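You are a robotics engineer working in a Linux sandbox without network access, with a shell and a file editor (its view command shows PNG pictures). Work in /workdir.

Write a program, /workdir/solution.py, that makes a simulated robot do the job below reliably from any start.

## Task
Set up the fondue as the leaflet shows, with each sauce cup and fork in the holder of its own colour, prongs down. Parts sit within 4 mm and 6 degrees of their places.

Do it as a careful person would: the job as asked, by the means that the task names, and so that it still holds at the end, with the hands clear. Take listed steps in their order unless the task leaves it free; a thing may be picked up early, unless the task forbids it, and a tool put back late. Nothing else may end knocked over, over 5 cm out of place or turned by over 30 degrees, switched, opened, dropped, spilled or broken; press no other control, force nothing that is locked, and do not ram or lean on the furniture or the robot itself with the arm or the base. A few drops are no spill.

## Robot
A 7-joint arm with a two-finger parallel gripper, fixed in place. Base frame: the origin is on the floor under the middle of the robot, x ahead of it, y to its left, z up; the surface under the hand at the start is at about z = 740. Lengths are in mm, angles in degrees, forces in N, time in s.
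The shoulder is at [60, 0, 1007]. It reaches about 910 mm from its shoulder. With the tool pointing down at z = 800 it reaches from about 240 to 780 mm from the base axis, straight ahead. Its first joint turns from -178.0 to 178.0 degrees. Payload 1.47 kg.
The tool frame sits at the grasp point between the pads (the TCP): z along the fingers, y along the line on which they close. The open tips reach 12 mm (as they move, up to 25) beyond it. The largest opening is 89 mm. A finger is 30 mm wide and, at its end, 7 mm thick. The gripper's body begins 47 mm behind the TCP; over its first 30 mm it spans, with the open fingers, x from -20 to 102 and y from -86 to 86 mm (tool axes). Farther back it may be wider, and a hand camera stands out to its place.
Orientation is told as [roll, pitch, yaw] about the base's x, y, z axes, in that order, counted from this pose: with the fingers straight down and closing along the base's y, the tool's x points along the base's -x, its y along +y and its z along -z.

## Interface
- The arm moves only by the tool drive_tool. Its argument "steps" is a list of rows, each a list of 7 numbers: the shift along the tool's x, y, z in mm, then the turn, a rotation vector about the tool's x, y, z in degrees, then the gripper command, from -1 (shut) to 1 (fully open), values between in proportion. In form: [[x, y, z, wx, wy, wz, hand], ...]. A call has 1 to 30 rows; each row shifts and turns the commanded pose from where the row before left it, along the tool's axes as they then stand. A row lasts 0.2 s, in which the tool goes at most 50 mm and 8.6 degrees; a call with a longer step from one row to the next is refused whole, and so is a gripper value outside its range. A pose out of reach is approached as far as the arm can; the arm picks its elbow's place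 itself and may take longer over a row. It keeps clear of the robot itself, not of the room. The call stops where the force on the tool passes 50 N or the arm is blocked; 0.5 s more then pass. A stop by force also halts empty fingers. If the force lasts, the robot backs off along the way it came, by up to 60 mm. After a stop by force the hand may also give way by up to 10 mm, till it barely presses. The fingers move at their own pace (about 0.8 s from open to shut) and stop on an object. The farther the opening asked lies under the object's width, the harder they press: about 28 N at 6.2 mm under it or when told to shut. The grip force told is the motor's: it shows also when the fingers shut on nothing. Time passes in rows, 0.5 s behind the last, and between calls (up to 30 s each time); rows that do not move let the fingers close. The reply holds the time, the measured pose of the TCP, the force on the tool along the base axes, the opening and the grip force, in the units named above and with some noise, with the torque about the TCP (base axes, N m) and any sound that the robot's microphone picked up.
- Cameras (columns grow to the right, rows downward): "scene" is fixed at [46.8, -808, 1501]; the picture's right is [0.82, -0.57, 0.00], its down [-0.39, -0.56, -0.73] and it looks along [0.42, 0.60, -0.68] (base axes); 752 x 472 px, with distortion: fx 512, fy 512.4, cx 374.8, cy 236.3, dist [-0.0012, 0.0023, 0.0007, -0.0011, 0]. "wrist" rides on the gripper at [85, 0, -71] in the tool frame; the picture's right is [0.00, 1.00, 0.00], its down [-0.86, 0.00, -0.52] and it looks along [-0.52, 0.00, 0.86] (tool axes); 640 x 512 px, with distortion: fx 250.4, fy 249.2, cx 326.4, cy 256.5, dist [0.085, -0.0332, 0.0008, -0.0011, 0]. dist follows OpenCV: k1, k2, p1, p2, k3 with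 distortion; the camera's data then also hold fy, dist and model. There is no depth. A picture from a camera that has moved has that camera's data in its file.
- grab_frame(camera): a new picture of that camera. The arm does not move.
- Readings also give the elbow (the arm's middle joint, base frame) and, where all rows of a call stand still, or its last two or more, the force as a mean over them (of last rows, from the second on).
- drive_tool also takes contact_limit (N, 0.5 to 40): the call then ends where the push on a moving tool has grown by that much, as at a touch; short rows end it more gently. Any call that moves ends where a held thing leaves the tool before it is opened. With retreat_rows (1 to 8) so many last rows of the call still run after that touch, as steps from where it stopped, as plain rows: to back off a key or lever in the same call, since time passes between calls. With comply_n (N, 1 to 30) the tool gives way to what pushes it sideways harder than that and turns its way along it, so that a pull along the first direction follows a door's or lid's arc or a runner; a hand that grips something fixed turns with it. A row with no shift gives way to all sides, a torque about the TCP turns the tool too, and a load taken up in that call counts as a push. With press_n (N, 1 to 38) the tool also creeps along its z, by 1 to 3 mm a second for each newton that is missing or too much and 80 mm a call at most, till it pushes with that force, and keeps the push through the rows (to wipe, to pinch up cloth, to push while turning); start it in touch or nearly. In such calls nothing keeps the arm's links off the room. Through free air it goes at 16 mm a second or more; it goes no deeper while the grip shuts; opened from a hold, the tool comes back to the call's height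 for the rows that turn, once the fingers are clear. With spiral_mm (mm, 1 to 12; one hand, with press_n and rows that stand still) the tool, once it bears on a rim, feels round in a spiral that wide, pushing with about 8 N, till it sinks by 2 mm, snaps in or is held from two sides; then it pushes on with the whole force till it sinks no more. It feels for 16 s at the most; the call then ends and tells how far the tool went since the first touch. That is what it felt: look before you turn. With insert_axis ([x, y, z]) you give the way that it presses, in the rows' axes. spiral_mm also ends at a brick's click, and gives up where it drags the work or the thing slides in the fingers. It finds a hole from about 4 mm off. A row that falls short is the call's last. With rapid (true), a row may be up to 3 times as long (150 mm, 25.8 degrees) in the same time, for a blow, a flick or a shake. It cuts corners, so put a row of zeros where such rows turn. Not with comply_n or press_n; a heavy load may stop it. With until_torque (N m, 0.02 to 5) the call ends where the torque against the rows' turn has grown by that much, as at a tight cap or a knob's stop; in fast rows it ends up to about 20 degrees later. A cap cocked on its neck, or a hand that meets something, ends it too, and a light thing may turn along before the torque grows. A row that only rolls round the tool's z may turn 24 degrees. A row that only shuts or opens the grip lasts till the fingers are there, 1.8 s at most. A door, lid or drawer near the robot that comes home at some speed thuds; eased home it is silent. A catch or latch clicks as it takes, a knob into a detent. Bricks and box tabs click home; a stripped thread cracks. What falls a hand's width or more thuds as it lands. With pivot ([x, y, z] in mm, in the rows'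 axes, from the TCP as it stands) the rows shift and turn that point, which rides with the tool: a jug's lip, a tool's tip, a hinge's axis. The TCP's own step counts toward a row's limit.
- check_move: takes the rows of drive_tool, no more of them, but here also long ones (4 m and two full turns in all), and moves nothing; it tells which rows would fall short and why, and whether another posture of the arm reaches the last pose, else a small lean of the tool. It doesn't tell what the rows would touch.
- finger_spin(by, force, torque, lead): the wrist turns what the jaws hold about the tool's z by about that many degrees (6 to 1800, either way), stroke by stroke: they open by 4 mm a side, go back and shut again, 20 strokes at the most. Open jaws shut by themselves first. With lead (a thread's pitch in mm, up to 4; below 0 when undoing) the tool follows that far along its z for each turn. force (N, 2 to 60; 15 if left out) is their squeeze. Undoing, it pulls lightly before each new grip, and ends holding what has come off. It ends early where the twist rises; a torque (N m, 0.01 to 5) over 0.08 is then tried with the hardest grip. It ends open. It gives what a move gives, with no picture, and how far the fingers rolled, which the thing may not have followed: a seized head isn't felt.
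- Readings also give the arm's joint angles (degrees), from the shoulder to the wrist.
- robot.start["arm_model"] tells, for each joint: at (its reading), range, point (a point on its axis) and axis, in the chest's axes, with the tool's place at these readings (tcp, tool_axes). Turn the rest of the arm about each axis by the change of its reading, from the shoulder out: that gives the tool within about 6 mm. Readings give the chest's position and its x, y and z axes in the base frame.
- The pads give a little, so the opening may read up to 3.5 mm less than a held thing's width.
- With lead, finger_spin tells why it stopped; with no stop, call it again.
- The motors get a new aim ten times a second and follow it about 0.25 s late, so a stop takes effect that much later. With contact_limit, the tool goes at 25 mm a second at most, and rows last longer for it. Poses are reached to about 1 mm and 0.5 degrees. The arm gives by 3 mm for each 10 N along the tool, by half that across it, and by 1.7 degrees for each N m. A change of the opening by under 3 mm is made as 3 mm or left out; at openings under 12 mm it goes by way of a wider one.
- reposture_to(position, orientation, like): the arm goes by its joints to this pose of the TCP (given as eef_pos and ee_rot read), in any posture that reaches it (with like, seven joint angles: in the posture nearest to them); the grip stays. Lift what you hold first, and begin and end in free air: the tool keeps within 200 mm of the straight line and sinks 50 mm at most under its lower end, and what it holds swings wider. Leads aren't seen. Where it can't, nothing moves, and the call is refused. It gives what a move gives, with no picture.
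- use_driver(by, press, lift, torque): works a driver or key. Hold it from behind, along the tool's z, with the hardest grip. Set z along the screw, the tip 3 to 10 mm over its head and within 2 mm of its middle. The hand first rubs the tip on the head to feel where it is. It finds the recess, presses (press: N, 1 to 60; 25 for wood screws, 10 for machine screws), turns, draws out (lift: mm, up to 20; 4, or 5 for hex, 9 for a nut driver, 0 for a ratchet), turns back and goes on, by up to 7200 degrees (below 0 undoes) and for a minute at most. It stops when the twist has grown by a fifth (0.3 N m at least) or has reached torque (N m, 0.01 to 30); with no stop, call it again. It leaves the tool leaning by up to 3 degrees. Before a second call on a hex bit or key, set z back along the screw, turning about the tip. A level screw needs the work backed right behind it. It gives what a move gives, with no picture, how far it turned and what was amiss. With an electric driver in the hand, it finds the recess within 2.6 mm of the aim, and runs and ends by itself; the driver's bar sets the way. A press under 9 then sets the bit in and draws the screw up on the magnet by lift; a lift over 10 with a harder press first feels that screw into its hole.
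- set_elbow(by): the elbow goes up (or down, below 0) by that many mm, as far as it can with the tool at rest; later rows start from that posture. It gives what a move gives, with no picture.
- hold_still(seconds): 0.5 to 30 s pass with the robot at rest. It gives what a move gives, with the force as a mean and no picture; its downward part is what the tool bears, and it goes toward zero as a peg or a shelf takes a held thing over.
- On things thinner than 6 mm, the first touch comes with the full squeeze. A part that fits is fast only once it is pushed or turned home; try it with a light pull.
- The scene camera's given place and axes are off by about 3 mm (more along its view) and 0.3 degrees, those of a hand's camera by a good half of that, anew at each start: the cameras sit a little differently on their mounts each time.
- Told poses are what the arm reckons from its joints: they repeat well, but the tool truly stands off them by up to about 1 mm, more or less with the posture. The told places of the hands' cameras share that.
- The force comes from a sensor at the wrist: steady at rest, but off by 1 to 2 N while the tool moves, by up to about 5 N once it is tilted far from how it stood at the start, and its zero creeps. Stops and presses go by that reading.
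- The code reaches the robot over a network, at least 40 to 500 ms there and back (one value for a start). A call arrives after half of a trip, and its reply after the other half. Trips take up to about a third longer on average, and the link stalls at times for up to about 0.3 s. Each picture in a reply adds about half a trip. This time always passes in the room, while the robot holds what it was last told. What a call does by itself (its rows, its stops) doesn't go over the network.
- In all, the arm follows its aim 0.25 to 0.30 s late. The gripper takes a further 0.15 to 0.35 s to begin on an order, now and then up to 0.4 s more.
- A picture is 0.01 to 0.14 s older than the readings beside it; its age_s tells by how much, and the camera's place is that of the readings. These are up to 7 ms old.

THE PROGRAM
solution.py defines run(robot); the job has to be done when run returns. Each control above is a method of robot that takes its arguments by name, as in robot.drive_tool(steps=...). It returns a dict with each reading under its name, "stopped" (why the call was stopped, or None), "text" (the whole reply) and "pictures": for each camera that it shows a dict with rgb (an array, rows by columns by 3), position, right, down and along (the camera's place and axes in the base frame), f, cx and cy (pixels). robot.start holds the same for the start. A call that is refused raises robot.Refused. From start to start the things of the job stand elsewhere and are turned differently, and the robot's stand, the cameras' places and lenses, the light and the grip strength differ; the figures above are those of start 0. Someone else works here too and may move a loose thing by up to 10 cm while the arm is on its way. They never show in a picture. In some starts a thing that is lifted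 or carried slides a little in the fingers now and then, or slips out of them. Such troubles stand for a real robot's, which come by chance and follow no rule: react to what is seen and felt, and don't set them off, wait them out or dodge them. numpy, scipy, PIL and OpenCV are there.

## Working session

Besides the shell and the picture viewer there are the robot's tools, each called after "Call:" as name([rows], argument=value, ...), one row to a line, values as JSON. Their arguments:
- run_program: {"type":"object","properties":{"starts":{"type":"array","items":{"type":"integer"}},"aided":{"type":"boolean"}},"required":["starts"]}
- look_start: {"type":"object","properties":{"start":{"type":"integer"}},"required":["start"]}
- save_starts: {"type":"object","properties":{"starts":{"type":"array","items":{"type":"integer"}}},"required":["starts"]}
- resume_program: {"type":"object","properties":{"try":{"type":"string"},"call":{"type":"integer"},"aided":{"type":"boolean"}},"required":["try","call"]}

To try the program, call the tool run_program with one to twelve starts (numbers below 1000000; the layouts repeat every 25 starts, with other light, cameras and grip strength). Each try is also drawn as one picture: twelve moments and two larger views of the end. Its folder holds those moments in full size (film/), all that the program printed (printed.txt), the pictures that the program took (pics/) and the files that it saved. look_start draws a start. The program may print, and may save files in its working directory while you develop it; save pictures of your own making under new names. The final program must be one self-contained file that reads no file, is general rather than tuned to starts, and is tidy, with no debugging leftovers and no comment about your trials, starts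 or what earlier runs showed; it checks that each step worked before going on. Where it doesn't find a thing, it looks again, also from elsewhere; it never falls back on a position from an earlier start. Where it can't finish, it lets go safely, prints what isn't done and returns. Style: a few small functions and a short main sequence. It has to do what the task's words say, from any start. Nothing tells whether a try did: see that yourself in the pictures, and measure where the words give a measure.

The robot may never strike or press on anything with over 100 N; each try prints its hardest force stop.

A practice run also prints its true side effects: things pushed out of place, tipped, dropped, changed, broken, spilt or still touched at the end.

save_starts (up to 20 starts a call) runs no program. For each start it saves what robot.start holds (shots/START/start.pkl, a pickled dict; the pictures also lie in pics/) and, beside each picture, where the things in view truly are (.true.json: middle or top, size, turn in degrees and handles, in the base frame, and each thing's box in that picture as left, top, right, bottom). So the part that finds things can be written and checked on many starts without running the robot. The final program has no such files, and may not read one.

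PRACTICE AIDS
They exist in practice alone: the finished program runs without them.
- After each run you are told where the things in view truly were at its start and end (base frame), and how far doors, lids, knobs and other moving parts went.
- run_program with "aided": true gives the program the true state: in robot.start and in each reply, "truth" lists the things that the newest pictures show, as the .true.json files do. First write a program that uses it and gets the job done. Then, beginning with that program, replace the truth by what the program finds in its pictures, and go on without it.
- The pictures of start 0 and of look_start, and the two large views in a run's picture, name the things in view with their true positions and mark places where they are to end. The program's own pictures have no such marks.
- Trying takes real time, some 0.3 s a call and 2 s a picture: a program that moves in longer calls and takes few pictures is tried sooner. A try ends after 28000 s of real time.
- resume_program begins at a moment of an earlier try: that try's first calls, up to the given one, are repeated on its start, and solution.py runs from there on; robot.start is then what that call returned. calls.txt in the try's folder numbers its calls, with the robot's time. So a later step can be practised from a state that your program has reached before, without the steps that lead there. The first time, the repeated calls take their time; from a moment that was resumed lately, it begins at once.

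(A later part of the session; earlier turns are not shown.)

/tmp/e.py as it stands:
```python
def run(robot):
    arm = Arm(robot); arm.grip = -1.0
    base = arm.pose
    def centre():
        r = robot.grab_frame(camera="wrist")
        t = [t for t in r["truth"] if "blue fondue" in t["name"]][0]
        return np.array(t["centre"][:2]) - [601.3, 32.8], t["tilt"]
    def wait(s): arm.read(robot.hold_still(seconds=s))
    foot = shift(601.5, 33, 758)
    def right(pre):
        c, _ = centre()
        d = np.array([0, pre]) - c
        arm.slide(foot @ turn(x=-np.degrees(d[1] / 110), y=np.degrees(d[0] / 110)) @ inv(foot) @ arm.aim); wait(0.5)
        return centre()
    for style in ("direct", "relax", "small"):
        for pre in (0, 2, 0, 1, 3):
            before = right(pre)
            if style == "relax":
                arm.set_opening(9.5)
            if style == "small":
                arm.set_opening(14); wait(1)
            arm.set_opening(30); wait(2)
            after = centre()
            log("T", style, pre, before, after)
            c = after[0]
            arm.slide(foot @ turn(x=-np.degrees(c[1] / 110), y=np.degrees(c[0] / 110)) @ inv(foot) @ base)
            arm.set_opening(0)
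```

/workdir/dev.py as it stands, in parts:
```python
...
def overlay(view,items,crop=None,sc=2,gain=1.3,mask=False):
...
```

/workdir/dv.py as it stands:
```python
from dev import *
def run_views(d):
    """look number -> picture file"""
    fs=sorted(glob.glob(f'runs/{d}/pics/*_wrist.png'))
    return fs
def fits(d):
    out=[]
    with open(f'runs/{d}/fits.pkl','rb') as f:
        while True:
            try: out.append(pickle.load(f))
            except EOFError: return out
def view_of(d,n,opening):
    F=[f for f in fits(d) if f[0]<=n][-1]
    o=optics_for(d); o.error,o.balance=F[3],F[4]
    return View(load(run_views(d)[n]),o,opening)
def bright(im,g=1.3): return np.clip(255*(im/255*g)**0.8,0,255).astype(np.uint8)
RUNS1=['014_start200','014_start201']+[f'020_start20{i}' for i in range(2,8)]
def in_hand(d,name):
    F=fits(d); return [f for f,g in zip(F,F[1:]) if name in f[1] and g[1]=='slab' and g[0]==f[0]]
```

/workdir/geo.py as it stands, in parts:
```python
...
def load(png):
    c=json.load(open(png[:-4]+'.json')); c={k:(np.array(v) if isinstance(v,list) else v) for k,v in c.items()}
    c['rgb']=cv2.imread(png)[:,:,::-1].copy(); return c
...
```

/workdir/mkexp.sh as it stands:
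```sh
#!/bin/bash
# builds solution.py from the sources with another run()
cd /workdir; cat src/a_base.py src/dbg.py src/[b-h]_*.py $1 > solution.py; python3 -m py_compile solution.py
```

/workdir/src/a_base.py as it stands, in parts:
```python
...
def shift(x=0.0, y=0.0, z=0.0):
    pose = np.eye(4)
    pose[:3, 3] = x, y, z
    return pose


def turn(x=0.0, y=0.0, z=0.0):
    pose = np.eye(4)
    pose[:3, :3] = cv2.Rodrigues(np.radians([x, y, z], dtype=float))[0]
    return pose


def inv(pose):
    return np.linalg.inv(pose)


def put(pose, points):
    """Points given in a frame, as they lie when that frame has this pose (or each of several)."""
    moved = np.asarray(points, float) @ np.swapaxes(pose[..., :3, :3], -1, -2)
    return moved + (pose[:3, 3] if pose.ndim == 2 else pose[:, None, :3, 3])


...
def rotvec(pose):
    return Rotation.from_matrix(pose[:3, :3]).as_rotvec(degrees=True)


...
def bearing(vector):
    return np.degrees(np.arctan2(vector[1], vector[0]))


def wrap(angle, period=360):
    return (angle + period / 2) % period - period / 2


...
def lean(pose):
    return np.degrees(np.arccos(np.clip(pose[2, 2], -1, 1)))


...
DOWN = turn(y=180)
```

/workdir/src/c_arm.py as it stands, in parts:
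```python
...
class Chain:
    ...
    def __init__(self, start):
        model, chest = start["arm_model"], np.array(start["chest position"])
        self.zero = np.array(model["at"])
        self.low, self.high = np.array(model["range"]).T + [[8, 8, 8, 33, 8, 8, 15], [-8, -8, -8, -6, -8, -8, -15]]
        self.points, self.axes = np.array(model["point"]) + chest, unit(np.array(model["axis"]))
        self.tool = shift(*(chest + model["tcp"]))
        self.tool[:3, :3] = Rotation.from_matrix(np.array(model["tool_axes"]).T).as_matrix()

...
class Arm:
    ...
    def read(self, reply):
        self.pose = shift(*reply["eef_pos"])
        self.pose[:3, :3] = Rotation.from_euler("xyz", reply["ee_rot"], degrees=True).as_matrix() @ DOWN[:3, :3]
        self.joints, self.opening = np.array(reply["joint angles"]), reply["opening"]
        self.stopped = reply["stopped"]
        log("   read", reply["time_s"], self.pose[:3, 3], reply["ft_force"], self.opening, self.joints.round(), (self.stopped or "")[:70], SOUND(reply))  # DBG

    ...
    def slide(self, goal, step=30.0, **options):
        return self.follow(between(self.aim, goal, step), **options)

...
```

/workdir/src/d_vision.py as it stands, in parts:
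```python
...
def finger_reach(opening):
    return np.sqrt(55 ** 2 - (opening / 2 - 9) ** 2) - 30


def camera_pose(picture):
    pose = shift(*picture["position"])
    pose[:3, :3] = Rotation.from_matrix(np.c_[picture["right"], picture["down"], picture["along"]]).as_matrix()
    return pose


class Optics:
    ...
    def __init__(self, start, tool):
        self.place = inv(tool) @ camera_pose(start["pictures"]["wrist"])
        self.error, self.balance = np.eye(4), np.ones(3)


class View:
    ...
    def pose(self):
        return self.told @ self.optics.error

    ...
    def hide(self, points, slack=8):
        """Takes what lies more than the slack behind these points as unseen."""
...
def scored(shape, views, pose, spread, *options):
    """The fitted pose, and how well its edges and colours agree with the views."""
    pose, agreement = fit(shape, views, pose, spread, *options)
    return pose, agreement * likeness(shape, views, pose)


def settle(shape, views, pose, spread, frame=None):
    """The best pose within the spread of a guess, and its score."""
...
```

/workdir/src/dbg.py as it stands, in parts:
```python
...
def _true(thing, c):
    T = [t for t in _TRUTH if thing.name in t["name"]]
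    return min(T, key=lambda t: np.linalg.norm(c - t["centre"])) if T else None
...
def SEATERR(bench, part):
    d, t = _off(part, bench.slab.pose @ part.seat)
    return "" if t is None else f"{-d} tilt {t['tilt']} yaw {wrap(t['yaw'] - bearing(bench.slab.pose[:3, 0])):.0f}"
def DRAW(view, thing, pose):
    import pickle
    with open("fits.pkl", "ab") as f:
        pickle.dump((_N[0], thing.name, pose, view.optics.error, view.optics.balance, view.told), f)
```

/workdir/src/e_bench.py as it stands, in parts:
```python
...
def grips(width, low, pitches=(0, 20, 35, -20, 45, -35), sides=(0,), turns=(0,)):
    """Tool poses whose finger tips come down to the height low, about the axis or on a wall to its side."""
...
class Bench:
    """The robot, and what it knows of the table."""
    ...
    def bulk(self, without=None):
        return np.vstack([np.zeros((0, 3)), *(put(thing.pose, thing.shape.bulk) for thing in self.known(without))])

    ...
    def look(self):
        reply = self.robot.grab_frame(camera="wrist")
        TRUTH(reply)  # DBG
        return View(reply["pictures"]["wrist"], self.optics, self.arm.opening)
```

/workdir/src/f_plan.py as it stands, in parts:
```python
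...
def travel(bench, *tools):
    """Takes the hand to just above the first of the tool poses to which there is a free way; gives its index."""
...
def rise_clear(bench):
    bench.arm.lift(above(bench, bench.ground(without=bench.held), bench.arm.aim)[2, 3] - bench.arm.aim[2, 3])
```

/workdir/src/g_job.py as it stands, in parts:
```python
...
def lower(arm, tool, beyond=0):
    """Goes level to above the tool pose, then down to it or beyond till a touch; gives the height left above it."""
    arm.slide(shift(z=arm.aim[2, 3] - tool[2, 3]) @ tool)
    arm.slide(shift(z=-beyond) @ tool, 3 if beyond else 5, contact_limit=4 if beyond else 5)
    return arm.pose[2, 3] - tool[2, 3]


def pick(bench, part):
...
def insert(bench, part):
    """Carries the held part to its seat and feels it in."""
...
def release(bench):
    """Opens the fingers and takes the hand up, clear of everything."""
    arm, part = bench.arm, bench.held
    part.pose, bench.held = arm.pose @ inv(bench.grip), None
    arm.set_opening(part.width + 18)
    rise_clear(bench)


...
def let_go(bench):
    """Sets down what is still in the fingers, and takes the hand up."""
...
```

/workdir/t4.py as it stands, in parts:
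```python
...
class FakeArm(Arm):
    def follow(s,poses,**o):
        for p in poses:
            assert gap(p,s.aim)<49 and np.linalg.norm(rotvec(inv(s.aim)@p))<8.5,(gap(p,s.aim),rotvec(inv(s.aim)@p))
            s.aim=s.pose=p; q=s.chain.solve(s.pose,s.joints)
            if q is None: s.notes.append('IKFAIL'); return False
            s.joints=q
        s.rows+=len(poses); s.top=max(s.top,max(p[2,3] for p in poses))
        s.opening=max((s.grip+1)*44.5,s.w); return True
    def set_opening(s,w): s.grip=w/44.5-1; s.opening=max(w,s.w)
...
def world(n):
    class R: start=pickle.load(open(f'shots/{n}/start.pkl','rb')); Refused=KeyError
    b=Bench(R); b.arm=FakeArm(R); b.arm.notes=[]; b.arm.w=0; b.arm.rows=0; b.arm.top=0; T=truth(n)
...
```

```bash
cd /workdir && cat > mkrestore.py <<'EOF'
# writes restore.py: a Bench as it stood in a run, for resumed experiments
import sys
from dv import *
d=sys.argv[1]; n=int(d.split('start')[1])
S=pickle.load(open(f'shots/{n}/start.pkl','rb'))
F=fits(d)
keep={k:S[k] for k in ('arm_model','chest position','eef_pos','ee_rot','joint angles','opening','stopped')}
keep['pictures']={'wrist':{k:list(map(float,S['pictures']['wrist'][k])) for k in ('position','right','down','along')}}
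slabs=[f[2] for f in F if f[1]=='slab'][1:]
slab=np.median(slabs,0); slab=shift(*slab[:2,3],740)@turn(z=bearing(slab[:3,0]))
first_={}
for f in F: first_.setdefault(f[1],f[2])
out=f'''

def restore(robot, seated=99):
    class R: start = {keep!r}
    b = Bench(R); b.robot = b.arm.robot = robot; b.arm.read(robot.start); b.arm.aim = b.arm.pose
    b.optics.error = np.array({F[-1][3].tolist()}); b.optics.balance = np.array({F[-1][4].tolist()})
    b.slab.pose = np.array({slab.tolist()})
    first_ = { {k:v.tolist() for k,v in first_.items()}!r}
    for t in b.others: t.pose = np.array(first_[t.name]) if t.name in first_ else None
    for i, p in enumerate(b.parts):
        p.pose = np.array(first_[p.name])
        if p.mount is not None: p.berth = put(p.pose, p.mount)
        if i < seated: p.pose, p.seated = b.slab.pose @ p.seat, True
    return b
'''
open('restore.py','w').write(out)
EOF
python3 mkrestore.py 023_start212 && cat > exp_right.py <<'EOF'


def over(bench, fork, heading, low):
    return bench.slab.pose @ fork.seat @ turn(z=heading) @ shift(z=low + finger_reach(12)) @ DOWN

def stance(bench, fork):
    views = []
    for heading in (135, 225):
        travel(bench, over(bench, fork, heading, 220))
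        views.append(bench.look())
        views[-1].hide(bench.bulk(without=fork))
    seat = bench.slab.pose @ fork.seat
    fork.pose, score = settle(fork.shape, views, seat, np.array([2, 2, 0.3, 2.5, 2.5, 0]), seat @ shift(z=50))
    fork.pose, score = scored(fork.shape, views, fork.pose, np.array([2, 2, 0.3, 2.5, 2.5, 0]), seat @ shift(z=50), (2, 1.5, 1.5))
    for v in views: DRAW(v, fork, fork.pose)
    e = inv(seat) @ fork.pose
    print(fork.name[:5], "sc %.2f" % score, "foot", e[:2, 3], "lean", np.degrees(e[:2, 2]), "mid", put(e, [0, 0, 110])[:2], SEATERR(bench, fork)[:-8])
    return e

def run(robot):
    bench = restore(robot); arm = bench.arm
    arm.set_opening(60)
    for fork in bench.parts[-4:]:
        for attempt in range(4):
            e = stance(bench, fork)
            if lean(e) < 0.8 or attempt == 3: break
            heading = 180 + wrap(bearing(e[:3, 2]) + 90, 180)
            tool = over(bench, fork, heading, 195)
            travel(bench, tool)
            lower(arm, tool)
            for _ in range(2): arm.follow([arm.aim @ inv(arm.pose) @ tool])
            arm.set_opening(0)
            print("   closed", round(heading), (inv(tool) @ arm.pose)[:3, 3], rotvec(inv(tool) @ arm.pose), arm.opening)
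            arm.set_opening(60)
            fork.pose = bench.slab.pose @ fork.seat
            rise_clear(bench)
EOF
cat restore.py exp_right.py > /tmp/e.py; ./mkexp.sh /tmp/e.py
```

```text
(no output)
```

Call:
resume_program(try="023_start212", call=276, aided=true)

```text
start 212: the program crashed; ended at 641 s after 0 calls; force stops 0; side effects: none; picture: runs/027_start212/film.png
truly, at the start (base frame, mm): soapstone fondue slab middle [511.0, -44.0, 784.0], turned -92.0 degrees; burner cup middle [614.0, 163.0, 749.0], turned -81.0 degrees; fuel tin middle [730.0, 272.0, 756.0], turned 57.0 degrees; burner crown middle [570.0, 332.0, 748.0], turned 92.0 degrees; iron leg middle [670.0, -304.0, 798.0], turned -96.0 degrees; iron leg middle [665.0, -354.0, 798.0], turned -96.0 degrees; iron leg middle [660.0, -404.0, 798.0], turned -96.0 degrees; pot ring middle [406.0, 425.0, 748.0], turned -45.0 degrees; fondue pot middle [416.0, 227.0, 777.0], turned 2.0 degrees; splash guard middle [669.0, 456.0, 756.0], turned 100.0 degrees; green sauce cup middle [356.0, -248.0, 758.0], turned -91.0 degrees; red sauce cup middle [348.0, -323.0, 758.0], turned -90.0 degrees; blue sauce cup middle [315.0, -401.0, 758.0], turned -33.0 degrees; yellow sauce cup middle [368.0, -569.0, 758.0], turned -172.0 degrees; blue fondue fork middle [439.0, -381.0, 762.0], turned 7.0 degrees; yellow fondue fork middle [480.0, -375.0, 762.0], turned 7.0 degrees
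truly, at the end (base frame, mm): soapstone fondue slab middle [511.0, -44.0, 784.0], turned -92.0 degrees; burner cup middle [511.0, -44.0, 767.0], turned -95.0 degrees; burner crown middle [511.0, -43.0, 789.0], turned 64.0 degrees; iron leg middle [481.0, 14.0, 810.0], turned -25.0 degrees; iron leg middle [576.0, -46.0, 810.0], turned -15.0 degrees; pot ring middle [522.0, -44.0, 857.0], turned -92.0 degrees; fondue pot middle [510.0, -44.0, 896.0], turned -92.0 degrees; splash guard middle [511.0, -45.0, 944.0], turned 67.0 degrees; green sauce cup middle [587.0, -124.0, 776.0], turned -50.0 degrees; red sauce cup middle [435.0, 38.0, 776.0], turned -26.0 degrees; blue sauce cup middle [593.0, 33.0, 776.0], turned 8.0 degrees; yellow sauce cup middle [430.0, -119.0, 776.0], turned -127.0 degrees; blue fondue fork middle [633.0, -16.0, 868.0], turned -82.0 degrees; yellow fondue fork middle [490.0, -167.0, 868.0], turned 72.0 degrees; red fondue fork middle [499.0, 82.0, 868.0], turned -32.0 degrees; green fondue fork middle [628.0, -84.0, 868.0], turned 73.0 degrees
Traceback (most recent call last):
  File "solution.py", line 1233, in run
    bench = restore(robot); arm = bench.arm
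  File "solution.py", line 1203, in restore
    b = Bench(R); b.robot = b.arm.robot = robot; b.arm.read(robot.start); b.arm.aim = b.arm.pose
  File "solution.py", line 744, in __init__
    self.robot, self.arm = robot, Arm(robot)
                                  ~~~^^^^^^^
  File "solution.py", line 346, in __init__
    self.read(robot.start)
    ~~~~~~~~~^^^^^^^^^^^^^
  File "solution.py", line 354, in read
    log("   read", reply["time_s"], self.pose[:3, 3], reply["ft_force"], self.opening, self.joints.round(), (self.stopped or "")[:70], SOUND(reply))  # DBG
                   ~~~~~^^^^^^^^^^
KeyError: 'time_s'
```

```bash
cd /workdir && sed -i "s/'opening','stopped')/'opening','stopped','time_s','ft_force')/" mkrestore.py && python3 mkrestore.py 023_start212 && cat restore.py exp_right.py > /tmp/e.py; ./mkexp.sh /tmp/e.py
```

```text
(no output)
```

Call:
resume_program(try="023_start212", call=276, aided=true)

```text
start 212: the program ran to its end; ended at 878 s after 116 calls; force stops 0; side effects: none; picture: runs/028_start212/film.png
truly, at the start (base frame, mm): soapstone fondue slab middle [511.0, -44.0, 784.0], turned -92.0 degrees; burner cup middle [614.0, 163.0, 749.0], turned -81.0 degrees; fuel tin middle [730.0, 272.0, 756.0], turned 57.0 degrees; burner crown middle [570.0, 332.0, 748.0], turned 92.0 degrees; iron leg middle [670.0, -304.0, 798.0], turned -96.0 degrees; iron leg middle [665.0, -354.0, 798.0], turned -96.0 degrees; iron leg middle [660.0, -404.0, 798.0], turned -96.0 degrees; pot ring middle [406.0, 425.0, 748.0], turned -45.0 degrees; fondue pot middle [416.0, 227.0, 777.0], turned 2.0 degrees; splash guard middle [669.0, 456.0, 756.0], turned 100.0 degrees; green sauce cup middle [356.0, -248.0, 758.0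], turned -91.0 degrees; red sauce cup middle [348.0, -323.0, 758.0], turned -90.0 degrees; blue sauce cup middle [315.0, -401.0, 758.0], turned -33.0 degrees; yellow sauce cup middle [368.0, -569.0, 758.0], turned -172.0 degrees; blue fondue fork middle [439.0, -381.0, 762.0], turned 7.0 degrees; yellow fondue fork middle [480.0, -375.0, 762.0], turned 7.0 degrees
truly, at the end (base frame, mm): soapstone fondue slab middle [511.0, -44.0, 784.0], turned -92.0 degrees; burner cup middle [511.0, -44.0, 767.0], turned -95.0 degrees; burner crown middle [511.0, -43.0, 789.0], turned 64.0 degrees; iron leg middle [481.0, 14.0, 810.0], turned -25.0 degrees; iron leg middle [576.0, -46.0, 810.0], turned -15.0 degrees; pot ring middle [522.0, -44.0, 857.0], turned -92.0 degrees; fondue pot middle [510.0, -44.0, 896.0], turned -92.0 degrees; splash guard middle [511.0, -45.0, 944.0], turned 67.0 degrees; green sauce cup middle [587.0, -124.0, 776.0], turned -50.0 degrees; red sauce cup middle [435.0, 38.0, 776.0], turned -26.0 degrees; blue sauce cup middle [593.0, 33.0, 776.0], turned 8.0 degrees; yellow sauce cup middle [430.0, -119.0, 776.0], turned -127.0 degrees; blue fondue fork middle [633.0, -16.0, 868.0], turned -82.0 degrees; yellow fondue fork middle [488.0, -172.0, 868.0], turned 72.0 degrees; red fondue fork middle [491.0, 76.0, 868.0], turned -33.0 degrees; green fondue fork middle [634.0, -76.0, 868.0], turned 76.0 degrees
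blue  sc 0.48 foot [ 0.1 -0.2] lean [-0.2  0.1] mid [-0.4  0.1] [-1.   0.5 -0. ] tilt 0
yello sc 0.50 foot [ 0.  -1.3] lean [3.  0.6] mid [ 5.8 -0.1] [ 5.8  0.2 -0. ] tilt 
   closed 102 [0.1 0.3 0.6] [0.  0.  0.3] 12.0
yello sc 0.44 foot [ 1.  -0.8] lean [-2.6  1.3] mid [-4.   1.7] [-4.2  2.2 -0. ] tilt 
   closed 244 [-0.  -0.8  0.6] [-0.   0.1  0.3] 11.5
yello sc 0.47 foot [-0.1 -0.7] lean [ 3.2 -0.6] mid [ 6.  -1.8] [ 5.8 -1.8 -0. ] tilt 
   closed 260 [-0.7  0.1  0.1] [0.2 0.2 0. ] 12.0
yello sc 0.44 foot [0.1 0.7] lean [ 1.8 -2.9] mid [ 3.6 -4.9] [ 3.8 -4.8 -0. ] tilt 
red f sc 0.49 foot [-1.4 -0.1] lean [3.3 0.8] mid [4.9 1.4] [ 4.7  1.2 -0. ] tilt 3
   closed 104 [0.2 0.1 0. ] [ 0.1  0.2 -0.1] 11.5
red f sc 0.51 foot [-1.3 -0.3] lean [ 0.9 -0.3] mid [ 0.3 -0.9] [ 0.7 -0.8 -0. ] tilt 1
   closed 249 [-0.2 -0.   0.3] [0.2 0.  0. ] 12.0
red f sc 0.47 foot [-1.1 -0. ] lean [-0.8 -2.7] mid [-2.6 -5.1] [-2.3 -4.8 -0. ] tilt 3
   closed 163 [ 0.7  0.1 -0.7] [-0.  -0.3 -0. ] 11.5
red f sc 0.48 foot [-0.8  0.7] lean [-1.1 -2.9] mid [-2.9 -4.9] [-2.3 -4.8 -0. ] tilt 3
green sc 0.44 foot [0.5 1.5] lean [-2.2 -2.3] mid [-3.7 -2.9] [-3.4 -2.4 -0. ] tilt 
   closed 137 [-0.1 -0.2 -0.5] [0.1 0.  0.4] 12.0
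green sc 0.38 foot [ 0.8 -0.1] lean [ 2.6 -0.4] mid [ 5.8 -0.9] [ 5.6 -0.4 -0. ] tilt 
   closed 261 [-0.5  0.2  0.5] [-0.1  0.1 -0.2] 12.0
green sc 0.48 foot [ 0.  -0.3] lean [-2.4  1. ] mid [-4.7  1.6] [-4.4  2.6 -0. ] tilt 
   closed 248 [ 0.   1.  -0.8] [0.  0.  0.1] 12.0
green sc 0.45 foot [ 0.1 -0.8] lean [1.3 3.4] mid [2.6 5.8] [ 2.6  5.6 -0. ] tilt
```

```bash
cd /workdir && cat > t11.py <<'EOF'
from dv import *
d='023_start212'; F=fits(d); ims=[]
for f in F:
    if 'fork' in f[1] and f[0] in (52,53,55,56,58,59):
        v=view_of(d,f[0],30)
        ims.append(overlay(v,[],crop=(put(f[2],[0,0,20]),32),sc=6,gain=1.5))
cv2.imwrite('v/a.png',np.vstack([np.hstack(ims[i:i+3]) for i in (0,3)]))
EOF
python3 t11.py
```

```text
(no output)
```

View /workdir/v/a.png

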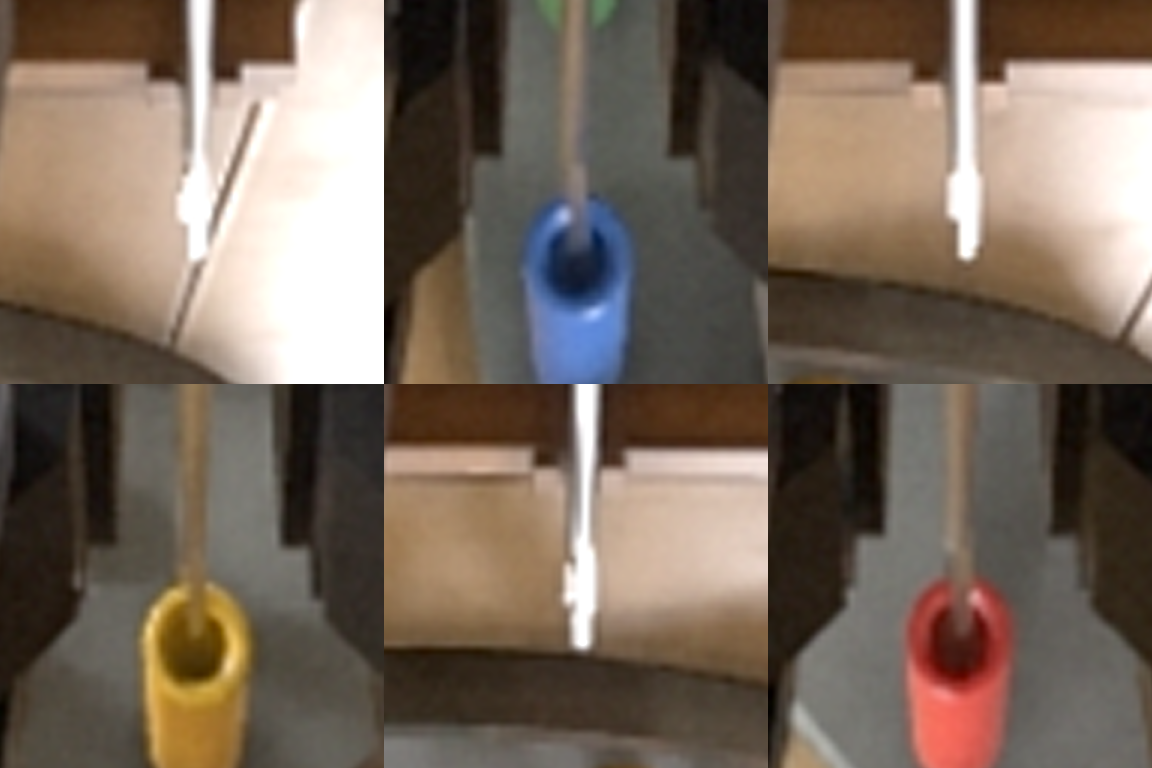

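```bash
cd /workdir && cat > exp_wall.py <<'EOF'


def over(bench, fork, heading, low):
    return bench.slab.pose @ fork.seat @ turn(z=heading) @ shift(z=low + finger_reach(12)) @ DOWN

def stance(bench, fork, frame):
    views = []
    for heading in (135, 225):
        travel(bench, over(bench, fork, heading, 220))
        views.append(bench.look())
        views[-1].hide(bench.bulk(without=fork))
    seat = frame
    fork.pose, score = settle(fork.shape, views, seat, np.array([2, 2, 0.3, 2.5, 2.5, 0]), seat @ shift(z=50))
    fork.pose, score = scored(fork.shape, views, fork.pose, np.array([2, 2, 0.3, 2.5, 2.5, 0]), seat @ shift(z=50), (2, 1.5, 1.5))
    e = inv(seat) @ fork.pose
    t = _true(fork, put(fork.pose, [0, 0, 110])); spin = wrap(t["yaw"] - bearing(seat[:3, 0]), 180)
    print("    foot", e[:2, 3], "lean", np.degrees(e[:2, 2]), "mid", put(e, [0, 0, 110])[:2], "spin %.0f" % spin)
    fork.pose = fork.pose @ turn(z=spin)

def wall(bench, fork, lead, limit, back):
    arm = bench.arm
    foot = arm.pose @ inv(bench.grip)
    frame = bench.slab.pose @ fork.seat @ turn(z=bearing(foot[:3, 0]) - bearing(bench.slab.pose[:3, 0]))
    y = frame[:3, 1]
    def about(z, angle, pose):
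        p = pose @ inv(bench.grip) @ shift(z=z)
        return p @ turn(x=-angle) @ inv(p) @ pose
    def state():
        e = inv(frame) @ arm.pose @ inv(bench.grip)
        return "y%.1f r%.1f" % (e[1, 3], np.degrees(e[1, 2]))
    out = [state()]
    arm.slide(shift(z=2) @ about(35, -lead, arm.aim))
    arm.slide(shift(*y * 9) @ arm.aim, 0.5, contact_limit=limit); out.append(state() + ("S" if arm.stopped else "-"))
    out.append("F%.1f" % (np.dot(bench.robot.hold_still(seconds=0.5)["ft_force"], y)))
    arm.slide(about(0, lead + back, arm.aim)); out.append(state())
    arm.slide(shift(z=-3) @ arm.aim, 1); out.append(state())
    r = bench.robot.hold_still(seconds=0.5)["ft_force"]; out.append("F%.1f,%.1f" % (np.dot(r, y), r[2]))
    print(fork.name[:5], lead, limit, back, *out, end="")
    return frame

def run(robot):
    bench = restore(robot, 13); arm = bench.arm
    for fork in bench.parts[-4:]: fork.grips = fork.grips[:1] + fork.grips[2:3]
    for args in [(1, 1.5, 0.6), (0, 2, 0.3), (0, 1, 0.8)]:
        for fork in bench.parts[-4:]:
            try:
                pick(bench, fork); insert(bench, fork); frame = wall(bench, fork, *args); release(bench); stance(bench, fork, frame)
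                fork.period = 180
            except Trouble as t: print(t); let_go(bench)
EOF
cat restore.py exp_wall.py > /tmp/e.py; ./mkexp.sh /tmp/e.py
```

```text
(no output)
```

Call:
resume_program(try="023_start212", call=201, aided=true)

```text
start 212: the program crashed; ended at 622 s after 71 calls; force stops 0; side effects: none; picture: runs/029_start212/film.png
truly, at the start (base frame, mm): soapstone fondue slab middle [511.0, -44.0, 784.0], turned -92.0 degrees; burner cup middle [614.0, 163.0, 749.0], turned -81.0 degrees; fuel tin middle [730.0, 272.0, 756.0], turned 57.0 degrees; burner crown middle [570.0, 332.0, 748.0], turned 92.0 degrees; iron leg middle [670.0, -304.0, 798.0], turned -96.0 degrees; iron leg middle [665.0, -354.0, 798.0], turned -96.0 degrees; iron leg middle [660.0, -404.0, 798.0], turned -96.0 degrees; pot ring middle [406.0, 425.0, 748.0], turned -45.0 degrees; fondue pot middle [416.0, 227.0, 777.0], turned 2.0 degrees; splash guard middle [669.0, 456.0, 756.0], turned 100.0 degrees; green sauce cup middle [356.0, -248.0, 758.0], turned -91.0 degrees; red sauce cup middle [348.0, -323.0, 758.0], turned -90.0 degrees; blue sauce cup middle [315.0, -401.0, 758.0], turned -33.0 degrees; yellow sauce cup middle [368.0, -569.0, 758.0], turned -172.0 degrees; blue fondue fork middle [439.0, -381.0, 762.0], turned 7.0 degrees; yellow fondue fork middle [480.0, -375.0, 762.0], turned 7.0 degrees
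truly, at the end (base frame, mm): soapstone fondue slab middle [511.0, -44.0, 784.0], turned -92.0 degrees; burner cup middle [511.0, -44.0, 767.0], turned -95.0 degrees; burner crown middle [511.0, -43.0, 789.0], turned 64.0 degrees; iron leg middle [481.0, 14.0, 810.0], turned -25.0 degrees; iron leg middle [576.0, -46.0, 810.0], turned -15.0 degrees; pot ring middle [522.0, -44.0, 857.0], turned -92.0 degrees; fondue pot middle [510.0, -44.0, 896.0], turned -92.0 degrees; splash guard middle [511.0, -45.0, 944.0], turned 67.0 degrees; green sauce cup middle [587.0, -124.0, 776.0], turned -50.0 degrees; red sauce cup middle [435.0, 38.0, 776.0], turned -26.0 degrees; blue sauce cup middle [593.0, 33.0, 776.0], turned 8.0 degrees; yellow sauce cup middle [430.0, -119.0, 776.0], turned -127.0 degrees; blue fondue fork middle [630.0, -17.0, 868.0], turned -81.0 degrees; yellow fondue fork middle [488.0, -169.0, 868.0], turned 70.0 degrees; red fondue fork middle [498.0, 78.0, 868.0], turned -48.0 degrees; green fondue fork middle [563.0, -365.0, 762.0], turned -173.0 degrees
blue  1 1.5 0.6 y-1.0 r0.1 y1.5 r-0.9S F-0.8 y0.9 r0.7 y1.1 r0.7 F-1.8,2.3    foot [ 0.1 -0.5] lean [-0.2  2.3] mid [-0.4  3.9] spin 12
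yello 1 1.5 0.6 y-0.7 r-0.0 y2.9 r-0.7S F-1.1 y2.4 r0.8 y2.7 r0.9 F-2.7,3.5    foot [-0.   2.7] lean [-0.   0.6] mid [-0.   3.8] spin 12
red f 1 1.5 0.6 y-0.5 r0.0 y1.2 r-0.8S F-0.4 y0.6 r0.9 y0.7 r0.8 F-1.1,3.0Traceback (most recent call last):
  File "<frozen runpy>", line 203, in _run_module_as_main
  File "<frozen runpy>", line 88, in _run_code
  File "solution.py", line 1259, in run
    pick(bench, fork); insert(bench, fork); frame = wall(bench, fork, *args); release(bench); stance(bench, fork, frame)
                                                                                              ~~~~~~^^^^^^^^^^^^^^^^^^^^
  File "solution.py", line 1228, in stance
    t = _true(fork, put(fork.pose, [0, 0, 110])); spin = wrap(t["yaw"] - bearing(seat[:3, 0]), 180)
                                                              ~^^^^^^^
TypeError: 'NoneType' object is not subscriptable
```

```bash
cd /workdir && cat > exp_cage.py <<'EOF'


def run(robot):
    bench = restore(robot, 13); arm = bench.arm
    for fork in bench.parts[-4:]: fork.grips = fork.grips[:1] + fork.grips[2:3]
    for fork in bench.parts[-4:-1]:
        pick(bench, fork); insert(bench, fork)
        foot = arm.pose @ inv(bench.grip)
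        frame = shift(*foot[:3, 3]) @ turn(z=bearing(arm.pose[:3, 1]) - 90)
        T0 = arm.pose.copy(); print(fork.name)
        def roll(T): return -np.degrees(np.arcsin(T[2, 1]))
        def seen():
            view = bench.look(); fork.pose = foot; view.hide(bench.bulk(without=fork))
            pose, score = settle(fork.shape, [view], foot, np.array([1, 1, 0.5, 1, 1, 0]), frame)
            e = inv(frame) @ pose
            return view, "lean %5.2f %5.2f foot %4.1f grip %5.2f" % (*np.degrees(e[:2, 2]), e[1, 3], put(inv(view.tool) @ pose, [0, 0, 157])[1])
        for d in (0, 0.15, -0.15, 0.3, -0.3, 0.5, -0.5, 0):
            goal = frame @ turn(x=-(d - roll(T0))) @ inv(frame) @ T0
            arm.slide(shift(z=2) @ goal)
            arm.slide(shift(z=-0.3) @ goal, 1)
            for _ in range(3):
                if abs(roll(arm.pose) - d) > 0.07: arm.follow([frame @ turn(x=-(d - roll(arm.pose))) @ inv(frame) @ arm.aim])
            f = robot.hold_still(seconds=0.5)["ft_force"]
            view, a = seen()
            arm.set_opening(16); robot.hold_still(seconds=2)
            print("%5.2f roll %5.2f" % (d, roll(view.tool)), "Fy %4.1f Fz %4.1f" % (np.dot(f, frame[:3, 1]), f[2]), a, "| free", seen()[1], arm.opening)
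            arm.set_opening(0)
        release(bench)
EOF
cat restore.py exp_cage.py > /tmp/e.py; ./mkexp.sh /tmp/e.py
```

```text
(no output)
```

Call:
resume_program(try="023_start212", call=201, aided=true)

```text
start 212: the program ran to its end; ended at 857 s after 276 calls; force stops 0; side effects: none; picture: runs/030_start212/film.png
truly, at the start (base frame, mm): soapstone fondue slab middle [511.0, -44.0, 784.0], turned -92.0 degrees; burner cup middle [614.0, 163.0, 749.0], turned -81.0 degrees; fuel tin middle [730.0, 272.0, 756.0], turned 57.0 degrees; burner crown middle [570.0, 332.0, 748.0], turned 92.0 degrees; iron leg middle [670.0, -304.0, 798.0], turned -96.0 degrees; iron leg middle [665.0, -354.0, 798.0], turned -96.0 degrees; iron leg middle [660.0, -404.0, 798.0], turned -96.0 degrees; pot ring middle [406.0, 425.0, 748.0], turned -45.0 degrees; fondue pot middle [416.0, 227.0, 777.0], turned 2.0 degrees; splash guard middle [669.0, 456.0, 756.0], turned 100.0 degrees; green sauce cup middle [356.0, -248.0, 758.0], turned -91.0 degrees; red sauce cup middle [348.0, -323.0, 758.0], turned -90.0 degrees; blue sauce cup middle [315.0, -401.0, 758.0], turned -33.0 degrees; yellow sauce cup middle [368.0, -569.0, 758.0], turned -172.0 degrees; blue fondue fork middle [439.0, -381.0, 762.0], turned 7.0 degrees; yellow fondue fork middle [480.0, -375.0, 762.0], turned 7.0 degrees
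truly, at the end (base frame, mm): soapstone fondue slab middle [511.0, -44.0, 784.0], turned -92.0 degrees; burner cup middle [511.0, -44.0, 767.0], turned -95.0 degrees; burner crown middle [511.0, -43.0, 789.0], turned 64.0 degrees; iron leg middle [481.0, 14.0, 810.0], turned -25.0 degrees; iron leg middle [576.0, -46.0, 810.0], turned -12.0 degrees; pot ring middle [522.0, -44.0, 857.0], turned -92.0 degrees; fondue pot middle [510.0, -44.0, 896.0], turned -92.0 degrees; splash guard middle [511.0, -45.0, 944.0], turned 67.0 degrees; red sauce cup middle [435.0, 38.0, 776.0], turned -26.0 degrees; blue sauce cup middle [593.0, 32.0, 776.0], turned 8.0 degrees; yellow sauce cup middle [430.0, -119.0, 776.0], turned -127.0 degrees; blue fondue fork middle [635.0, -21.0, 868.0], turned -84.0 degrees; yellow fondue fork middle [487.0, -162.0, 868.0], turned 73.0 degrees; red fondue fork middle [497.0, 76.0, 868.0], turned -44.0 degrees; green fondue fork middle [565.0, -365.0, 762.0], turned -173.0 degrees; leaflet middle [838.0, -13.0, 873.0], turned -96.0 degrees
e lean -1.90  0.25 foot -1.2 grip -1.86 15.6
-0.30 roll -0.16 Fy -0.2 Fz -0.1 lean -1.81  0.39 foot -1.0 grip -0.14 | free lean -2.11  0.26 foot -0.7 grip -0.46 15.6
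 0.50 roll  0.40 Fy -1.2 Fz  0.2 lean -2.03  0.67 foot  0.6 grip  0.34 | free lean -2.39  0.81 foot -1.7 grip -2.07 15.6
-0.50 roll -0.54 Fy -0.7 Fz  0.3 lean -1.96 -0.07 foot -0.7 grip -0.12 | free lean -2.26 -0.16 foot -0.8 grip -0.60 15.6
 0.00 roll -0.01 Fy -1.3 Fz  2.7 lean -2.12  0.54 foot -0.6 grip -0.08 | free lean -2.18  0.38 foot -1.1 grip -1.73 15.6
yellow fondue fork
 0.00 roll  0.02 Fy  0.3 Fz  0.3 lean  0.34  0.20 foot  0.3 grip -0.01 | free lean -1.13  1.04 foot -0.1 grip  1.83 15.6
 0.15 roll  0.19 Fy -0.1 Fz  0.1 lean -1.00  0.21 foot -0.8 grip  0.05 | free lean -1.24  0.22 foot -0.9 grip  0.02 15.6
-0.15 roll -0.12 Fy -0.4 Fz -0.3 lean -1.56 -0.04 foot  0.7 grip  0.03 | free lean -1.32 -0.06 foot  0.6 grip -0.13 15.6
 0.30 roll  0.34 Fy -1.0 Fz  3.8 lean -1.04  0.51 foot -0.2 grip  0.04 | free lean -2.24 -0.45 foot  0.3 grip -1.69 15.6
-0.30 roll -0.08 Fy -0.1 Fz  0.4 lean -2.50 -0.20 foot  0.4 grip  0.13 | free lean -2.76 -0.21 foot  0.4 grip  0.04 15.6
 0.50 roll  0.59 Fy -0.3 Fz -0.1 lean -3.01  0.52 foot  0.1 grip  0.12 | free lean -2.88  0.58 foot -0.1 grip  0.03 15.6
-0.50 roll -0.45 Fy  0.0 Fz  0.4 lean -2.63 -0.61 foot  0.9 grip  0.14 | free lean -2.44 -0.56 foot  0.8 grip  0.07 15.6
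 0.00 roll -0.15 Fy -0.3 Fz  0.6 lean -2.69 -0.28 foot  0.5 grip  0.12 | free lean -2.85 -0.27 foot  0.3 grip  0.01 15.6
red fondue fork
 0.00 roll  0.09 Fy  0.2 Fz  0.1 lean  0.69  0.25 foot -0.2 grip -0.03 | free lean -0.68  1.01 foot -0.4 grip  1.81 15.6
 0.15 roll -0.02 Fy  0.4 Fz  0.3 lean -0.52  0.23 foot -0.1 grip -0.11 | free lean -1.71 -0.13 foot  0.2 grip -0.71 15.6
-0.15 roll -0.06 Fy  0.4 Fz  1.0 lean -1.72  0.05 foot -0.4 grip  0.05 | free lean -1.75  0.02 foot -0.3 grip  0.04 15.6
 0.30 roll  0.50 Fy  0.5 Fz -0.4 lean -1.87  0.87 foot -0.6 grip -0.05 | free lean -2.30  1.31 foot -0.2 grip  1.53 15.6
-0.30 roll -0.33 Fy  0.0 Fz  0.2 lean -2.07 -0.15 foot  0.5 grip  0.06 | free lean -2.16 -0.13 foot  0.4 grip -0.04 15.6
 0.50 roll  0.14 Fy  0.9 Fz  3.3 lean -2.30  0.23 foot  0.3 grip -0.09 | free lean -2.14  0.20 foot  0.1 grip -0.07 15.6
-0.50 roll -0.43 Fy  0.5 Fz -0.2 lean -2.35 -0.32 foot -0.1 grip -0.08 | free lean -2.21 -0.20 foot -0.2 grip  0.12 15.6
 0.00 roll -0.02 Fy  0.8 Fz -1.5 lean -2.34  0.09 foot -0.0 grip -0.07 | free lean -2.28  0.09 foot  0.1 grip  0.03 15.6
```

```bash
cd /workdir && cat > exp_cage.py <<'EOF'


def run(robot):
    rng = np.random.default_rng()
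    bench = restore(robot, 13); arm = bench.arm
    for fork in bench.parts[-4:]: fork.grips = fork.grips[:1] + fork.grips[2:3]
    out = open("cage.txt", "w")
    for fork in bench.parts[-4:]:
        pick(bench, fork); insert(bench, fork)
        foot = arm.pose @ inv(bench.grip)
        frame = shift(*foot[:3, 3]) @ turn(z=bearing(arm.pose[:3, 1]) - 90)
        def roll(T): return -np.degrees(np.arcsin(T[2, 1]))
        def seen(guess):
            view = bench.look(); view.hide(bench.bulk(without=fork))
            pose, score = settle(fork.shape, [view], guess, np.array([1.5, 1, 0.5, 1, 1.5, 0]), frame)
            pose, score = scored(fork.shape, [view], pose, np.array([2, 1, 1, 1, 1.5, 0]), frame, (2, 1.5, 1.5))
            fork.pose = pose; DRAW(view, fork, pose)
            t = _true(fork, put(pose, [0, 0, 110]))
            return view, pose, (put(inv(frame), t["centre"])[:2] if t else [9, 9]), (wrap(t["yaw"] - bearing(frame[:3, 0]), 180) if t else 99)
        view, pose, *_ = seen(foot)
        for i in range(20):
            r, p, load = rng.uniform(-0.3, 0.3), rng.uniform(-0.5, 0.5), rng.choice([0, 0.6, 2])
            e = inv(frame) @ pose; pitch = np.degrees(e[0, 2])
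            goal = frame @ turn(x=-(r - roll(view.tool))) @ turn(y=p - pitch) @ shift(*-e[:3, 3]) @ inv(frame) @ view.tool
            grip = inv(pose) @ view.tool
            arm.slide(shift(z=2) @ arm.aim); arm.slide(shift(z=2) @ goal, 1)
            for _ in range(2): arm.follow([arm.aim @ inv(arm.pose) @ shift(z=2) @ goal])
            f0 = np.array(robot.hold_still(seconds=0.6)["ft_force"])
            if load == 0: arm.slide(shift(z=-6) @ arm.aim, 1, contact_limit=2)
            for k in range(25):
                f = np.array(robot.hold_still(seconds=0.6)["ft_force"]) - f0
                if load == 0 or f[2] > load: break
                arm.grip = -1.0; step = inv(arm.aim) @ shift(z=-0.3) @ arm.aim; arm.aim = arm.aim @ step
                arm.read(robot.drive_tool(steps=[[*map(float, step[:3, 3]), 0, 0, 0, -1]]))
            view, pose, c0, _ = seen(arm.pose @ inv(grip)); a = inv(frame) @ pose; told = roll(view.tool)
            kin = inv(frame) @ view.tool @ inv(grip)
            arm.set_opening(17); robot.hold_still(seconds=2)
            view, pose, c1, spin = seen(pose); b = inv(frame) @ pose
            print(fork.name[:3], *["%6.2f" % x for x in (load, *put(frame @ np.eye(4), [0, 0, 0])[:0], *(f @ frame[:3, :3]), told, np.degrees(kin[0, 2]), *np.degrees(a[:2, 2]), *a[:3, 3], *np.degrees(b[:2, 2]), *b[:2, 3], *c0, *c1, spin)], file=out, flush=True)
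            arm.set_opening(0)
            view, pose, *_ = seen(pose)
        bench.grip = inv(pose) @ view.tool
        release(bench)
EOF
cat restore.py exp_cage.py > /tmp/e.py; ./mkexp.sh /tmp/e.py
```

```text
(no output)
```

Call:
resume_program(try="023_start212", call=201, aided=true)

```text
start 212: the program ran to its end; ended at 2432 s after 1608 calls; force stops 0; side effects: none; picture: runs/031_start212/film.png
truly, at the start (base frame, mm): soapstone fondue slab middle [511.0, -44.0, 784.0], turned -92.0 degrees; burner cup middle [614.0, 163.0, 749.0], turned -81.0 degrees; fuel tin middle [730.0, 272.0, 756.0], turned 57.0 degrees; burner crown middle [570.0, 332.0, 748.0], turned 92.0 degrees; iron leg middle [670.0, -304.0, 798.0], turned -96.0 degrees; iron leg middle [665.0, -354.0, 798.0], turned -96.0 degrees; iron leg middle [660.0, -404.0, 798.0], turned -96.0 degrees; pot ring middle [406.0, 425.0, 748.0], turned -45.0 degrees; fondue pot middle [416.0, 227.0, 777.0], turned 2.0 degrees; splash guard middle [669.0, 456.0, 756.0], turned 100.0 degrees; green sauce cup middle [356.0, -248.0, 758.0], turned -91.0 degrees; red sauce cup middle [348.0, -323.0, 758.0], turned -90.0 degrees; blue sauce cup middle [315.0, -401.0, 758.0], turned -33.0 degrees; yellow sauce cup middle [368.0, -569.0, 758.0], turned -172.0 degrees; blue fondue fork middle [439.0, -381.0, 762.0], turned 7.0 degrees; yellow fondue fork middle [480.0, -375.0, 762.0], turned 7.0 degrees
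truly, at the end (base frame, mm): soapstone fondue slab middle [511.0, -43.0, 784.0], turned -92.0 degrees; burner cup middle [510.0, -43.0, 767.0], turned -95.0 degrees; burner crown middle [510.0, -42.0, 789.0], turned 64.0 degrees; iron leg middle [477.0, -99.0, 811.0], turned -77.0 degrees; iron leg middle [480.0, 14.0, 810.0], turned -10.0 degrees; iron leg middle [576.0, -45.0, 810.0], turned -24.0 degrees; pot ring middle [521.0, -43.0, 857.0], turned -92.0 degrees; fondue pot middle [511.0, -41.0, 896.0], turned -92.0 degrees; splash guard middle [512.0, -41.0, 944.0], turned 64.0 degrees; green sauce cup middle [587.0, -123.0, 776.0], turned -50.0 degrees; red sauce cup middle [435.0, 39.0, 776.0], turned -26.0 degrees; blue sauce cup middle [592.0, 34.0, 776.0], turned 8.0 degrees; yellow sauce cup middle [430.0, -117.0, 776.0], turned -127.0 degrees; blue fondue fork middle [633.0, -9.0, 868.0], turned -89.0 degrees; yellow fondue fork middle [486.0, -160.0, 868.0], turned 82.0 degrees; red fondue fork middle [490.0, 86.0, 868.0], turned -48.0 degrees
```

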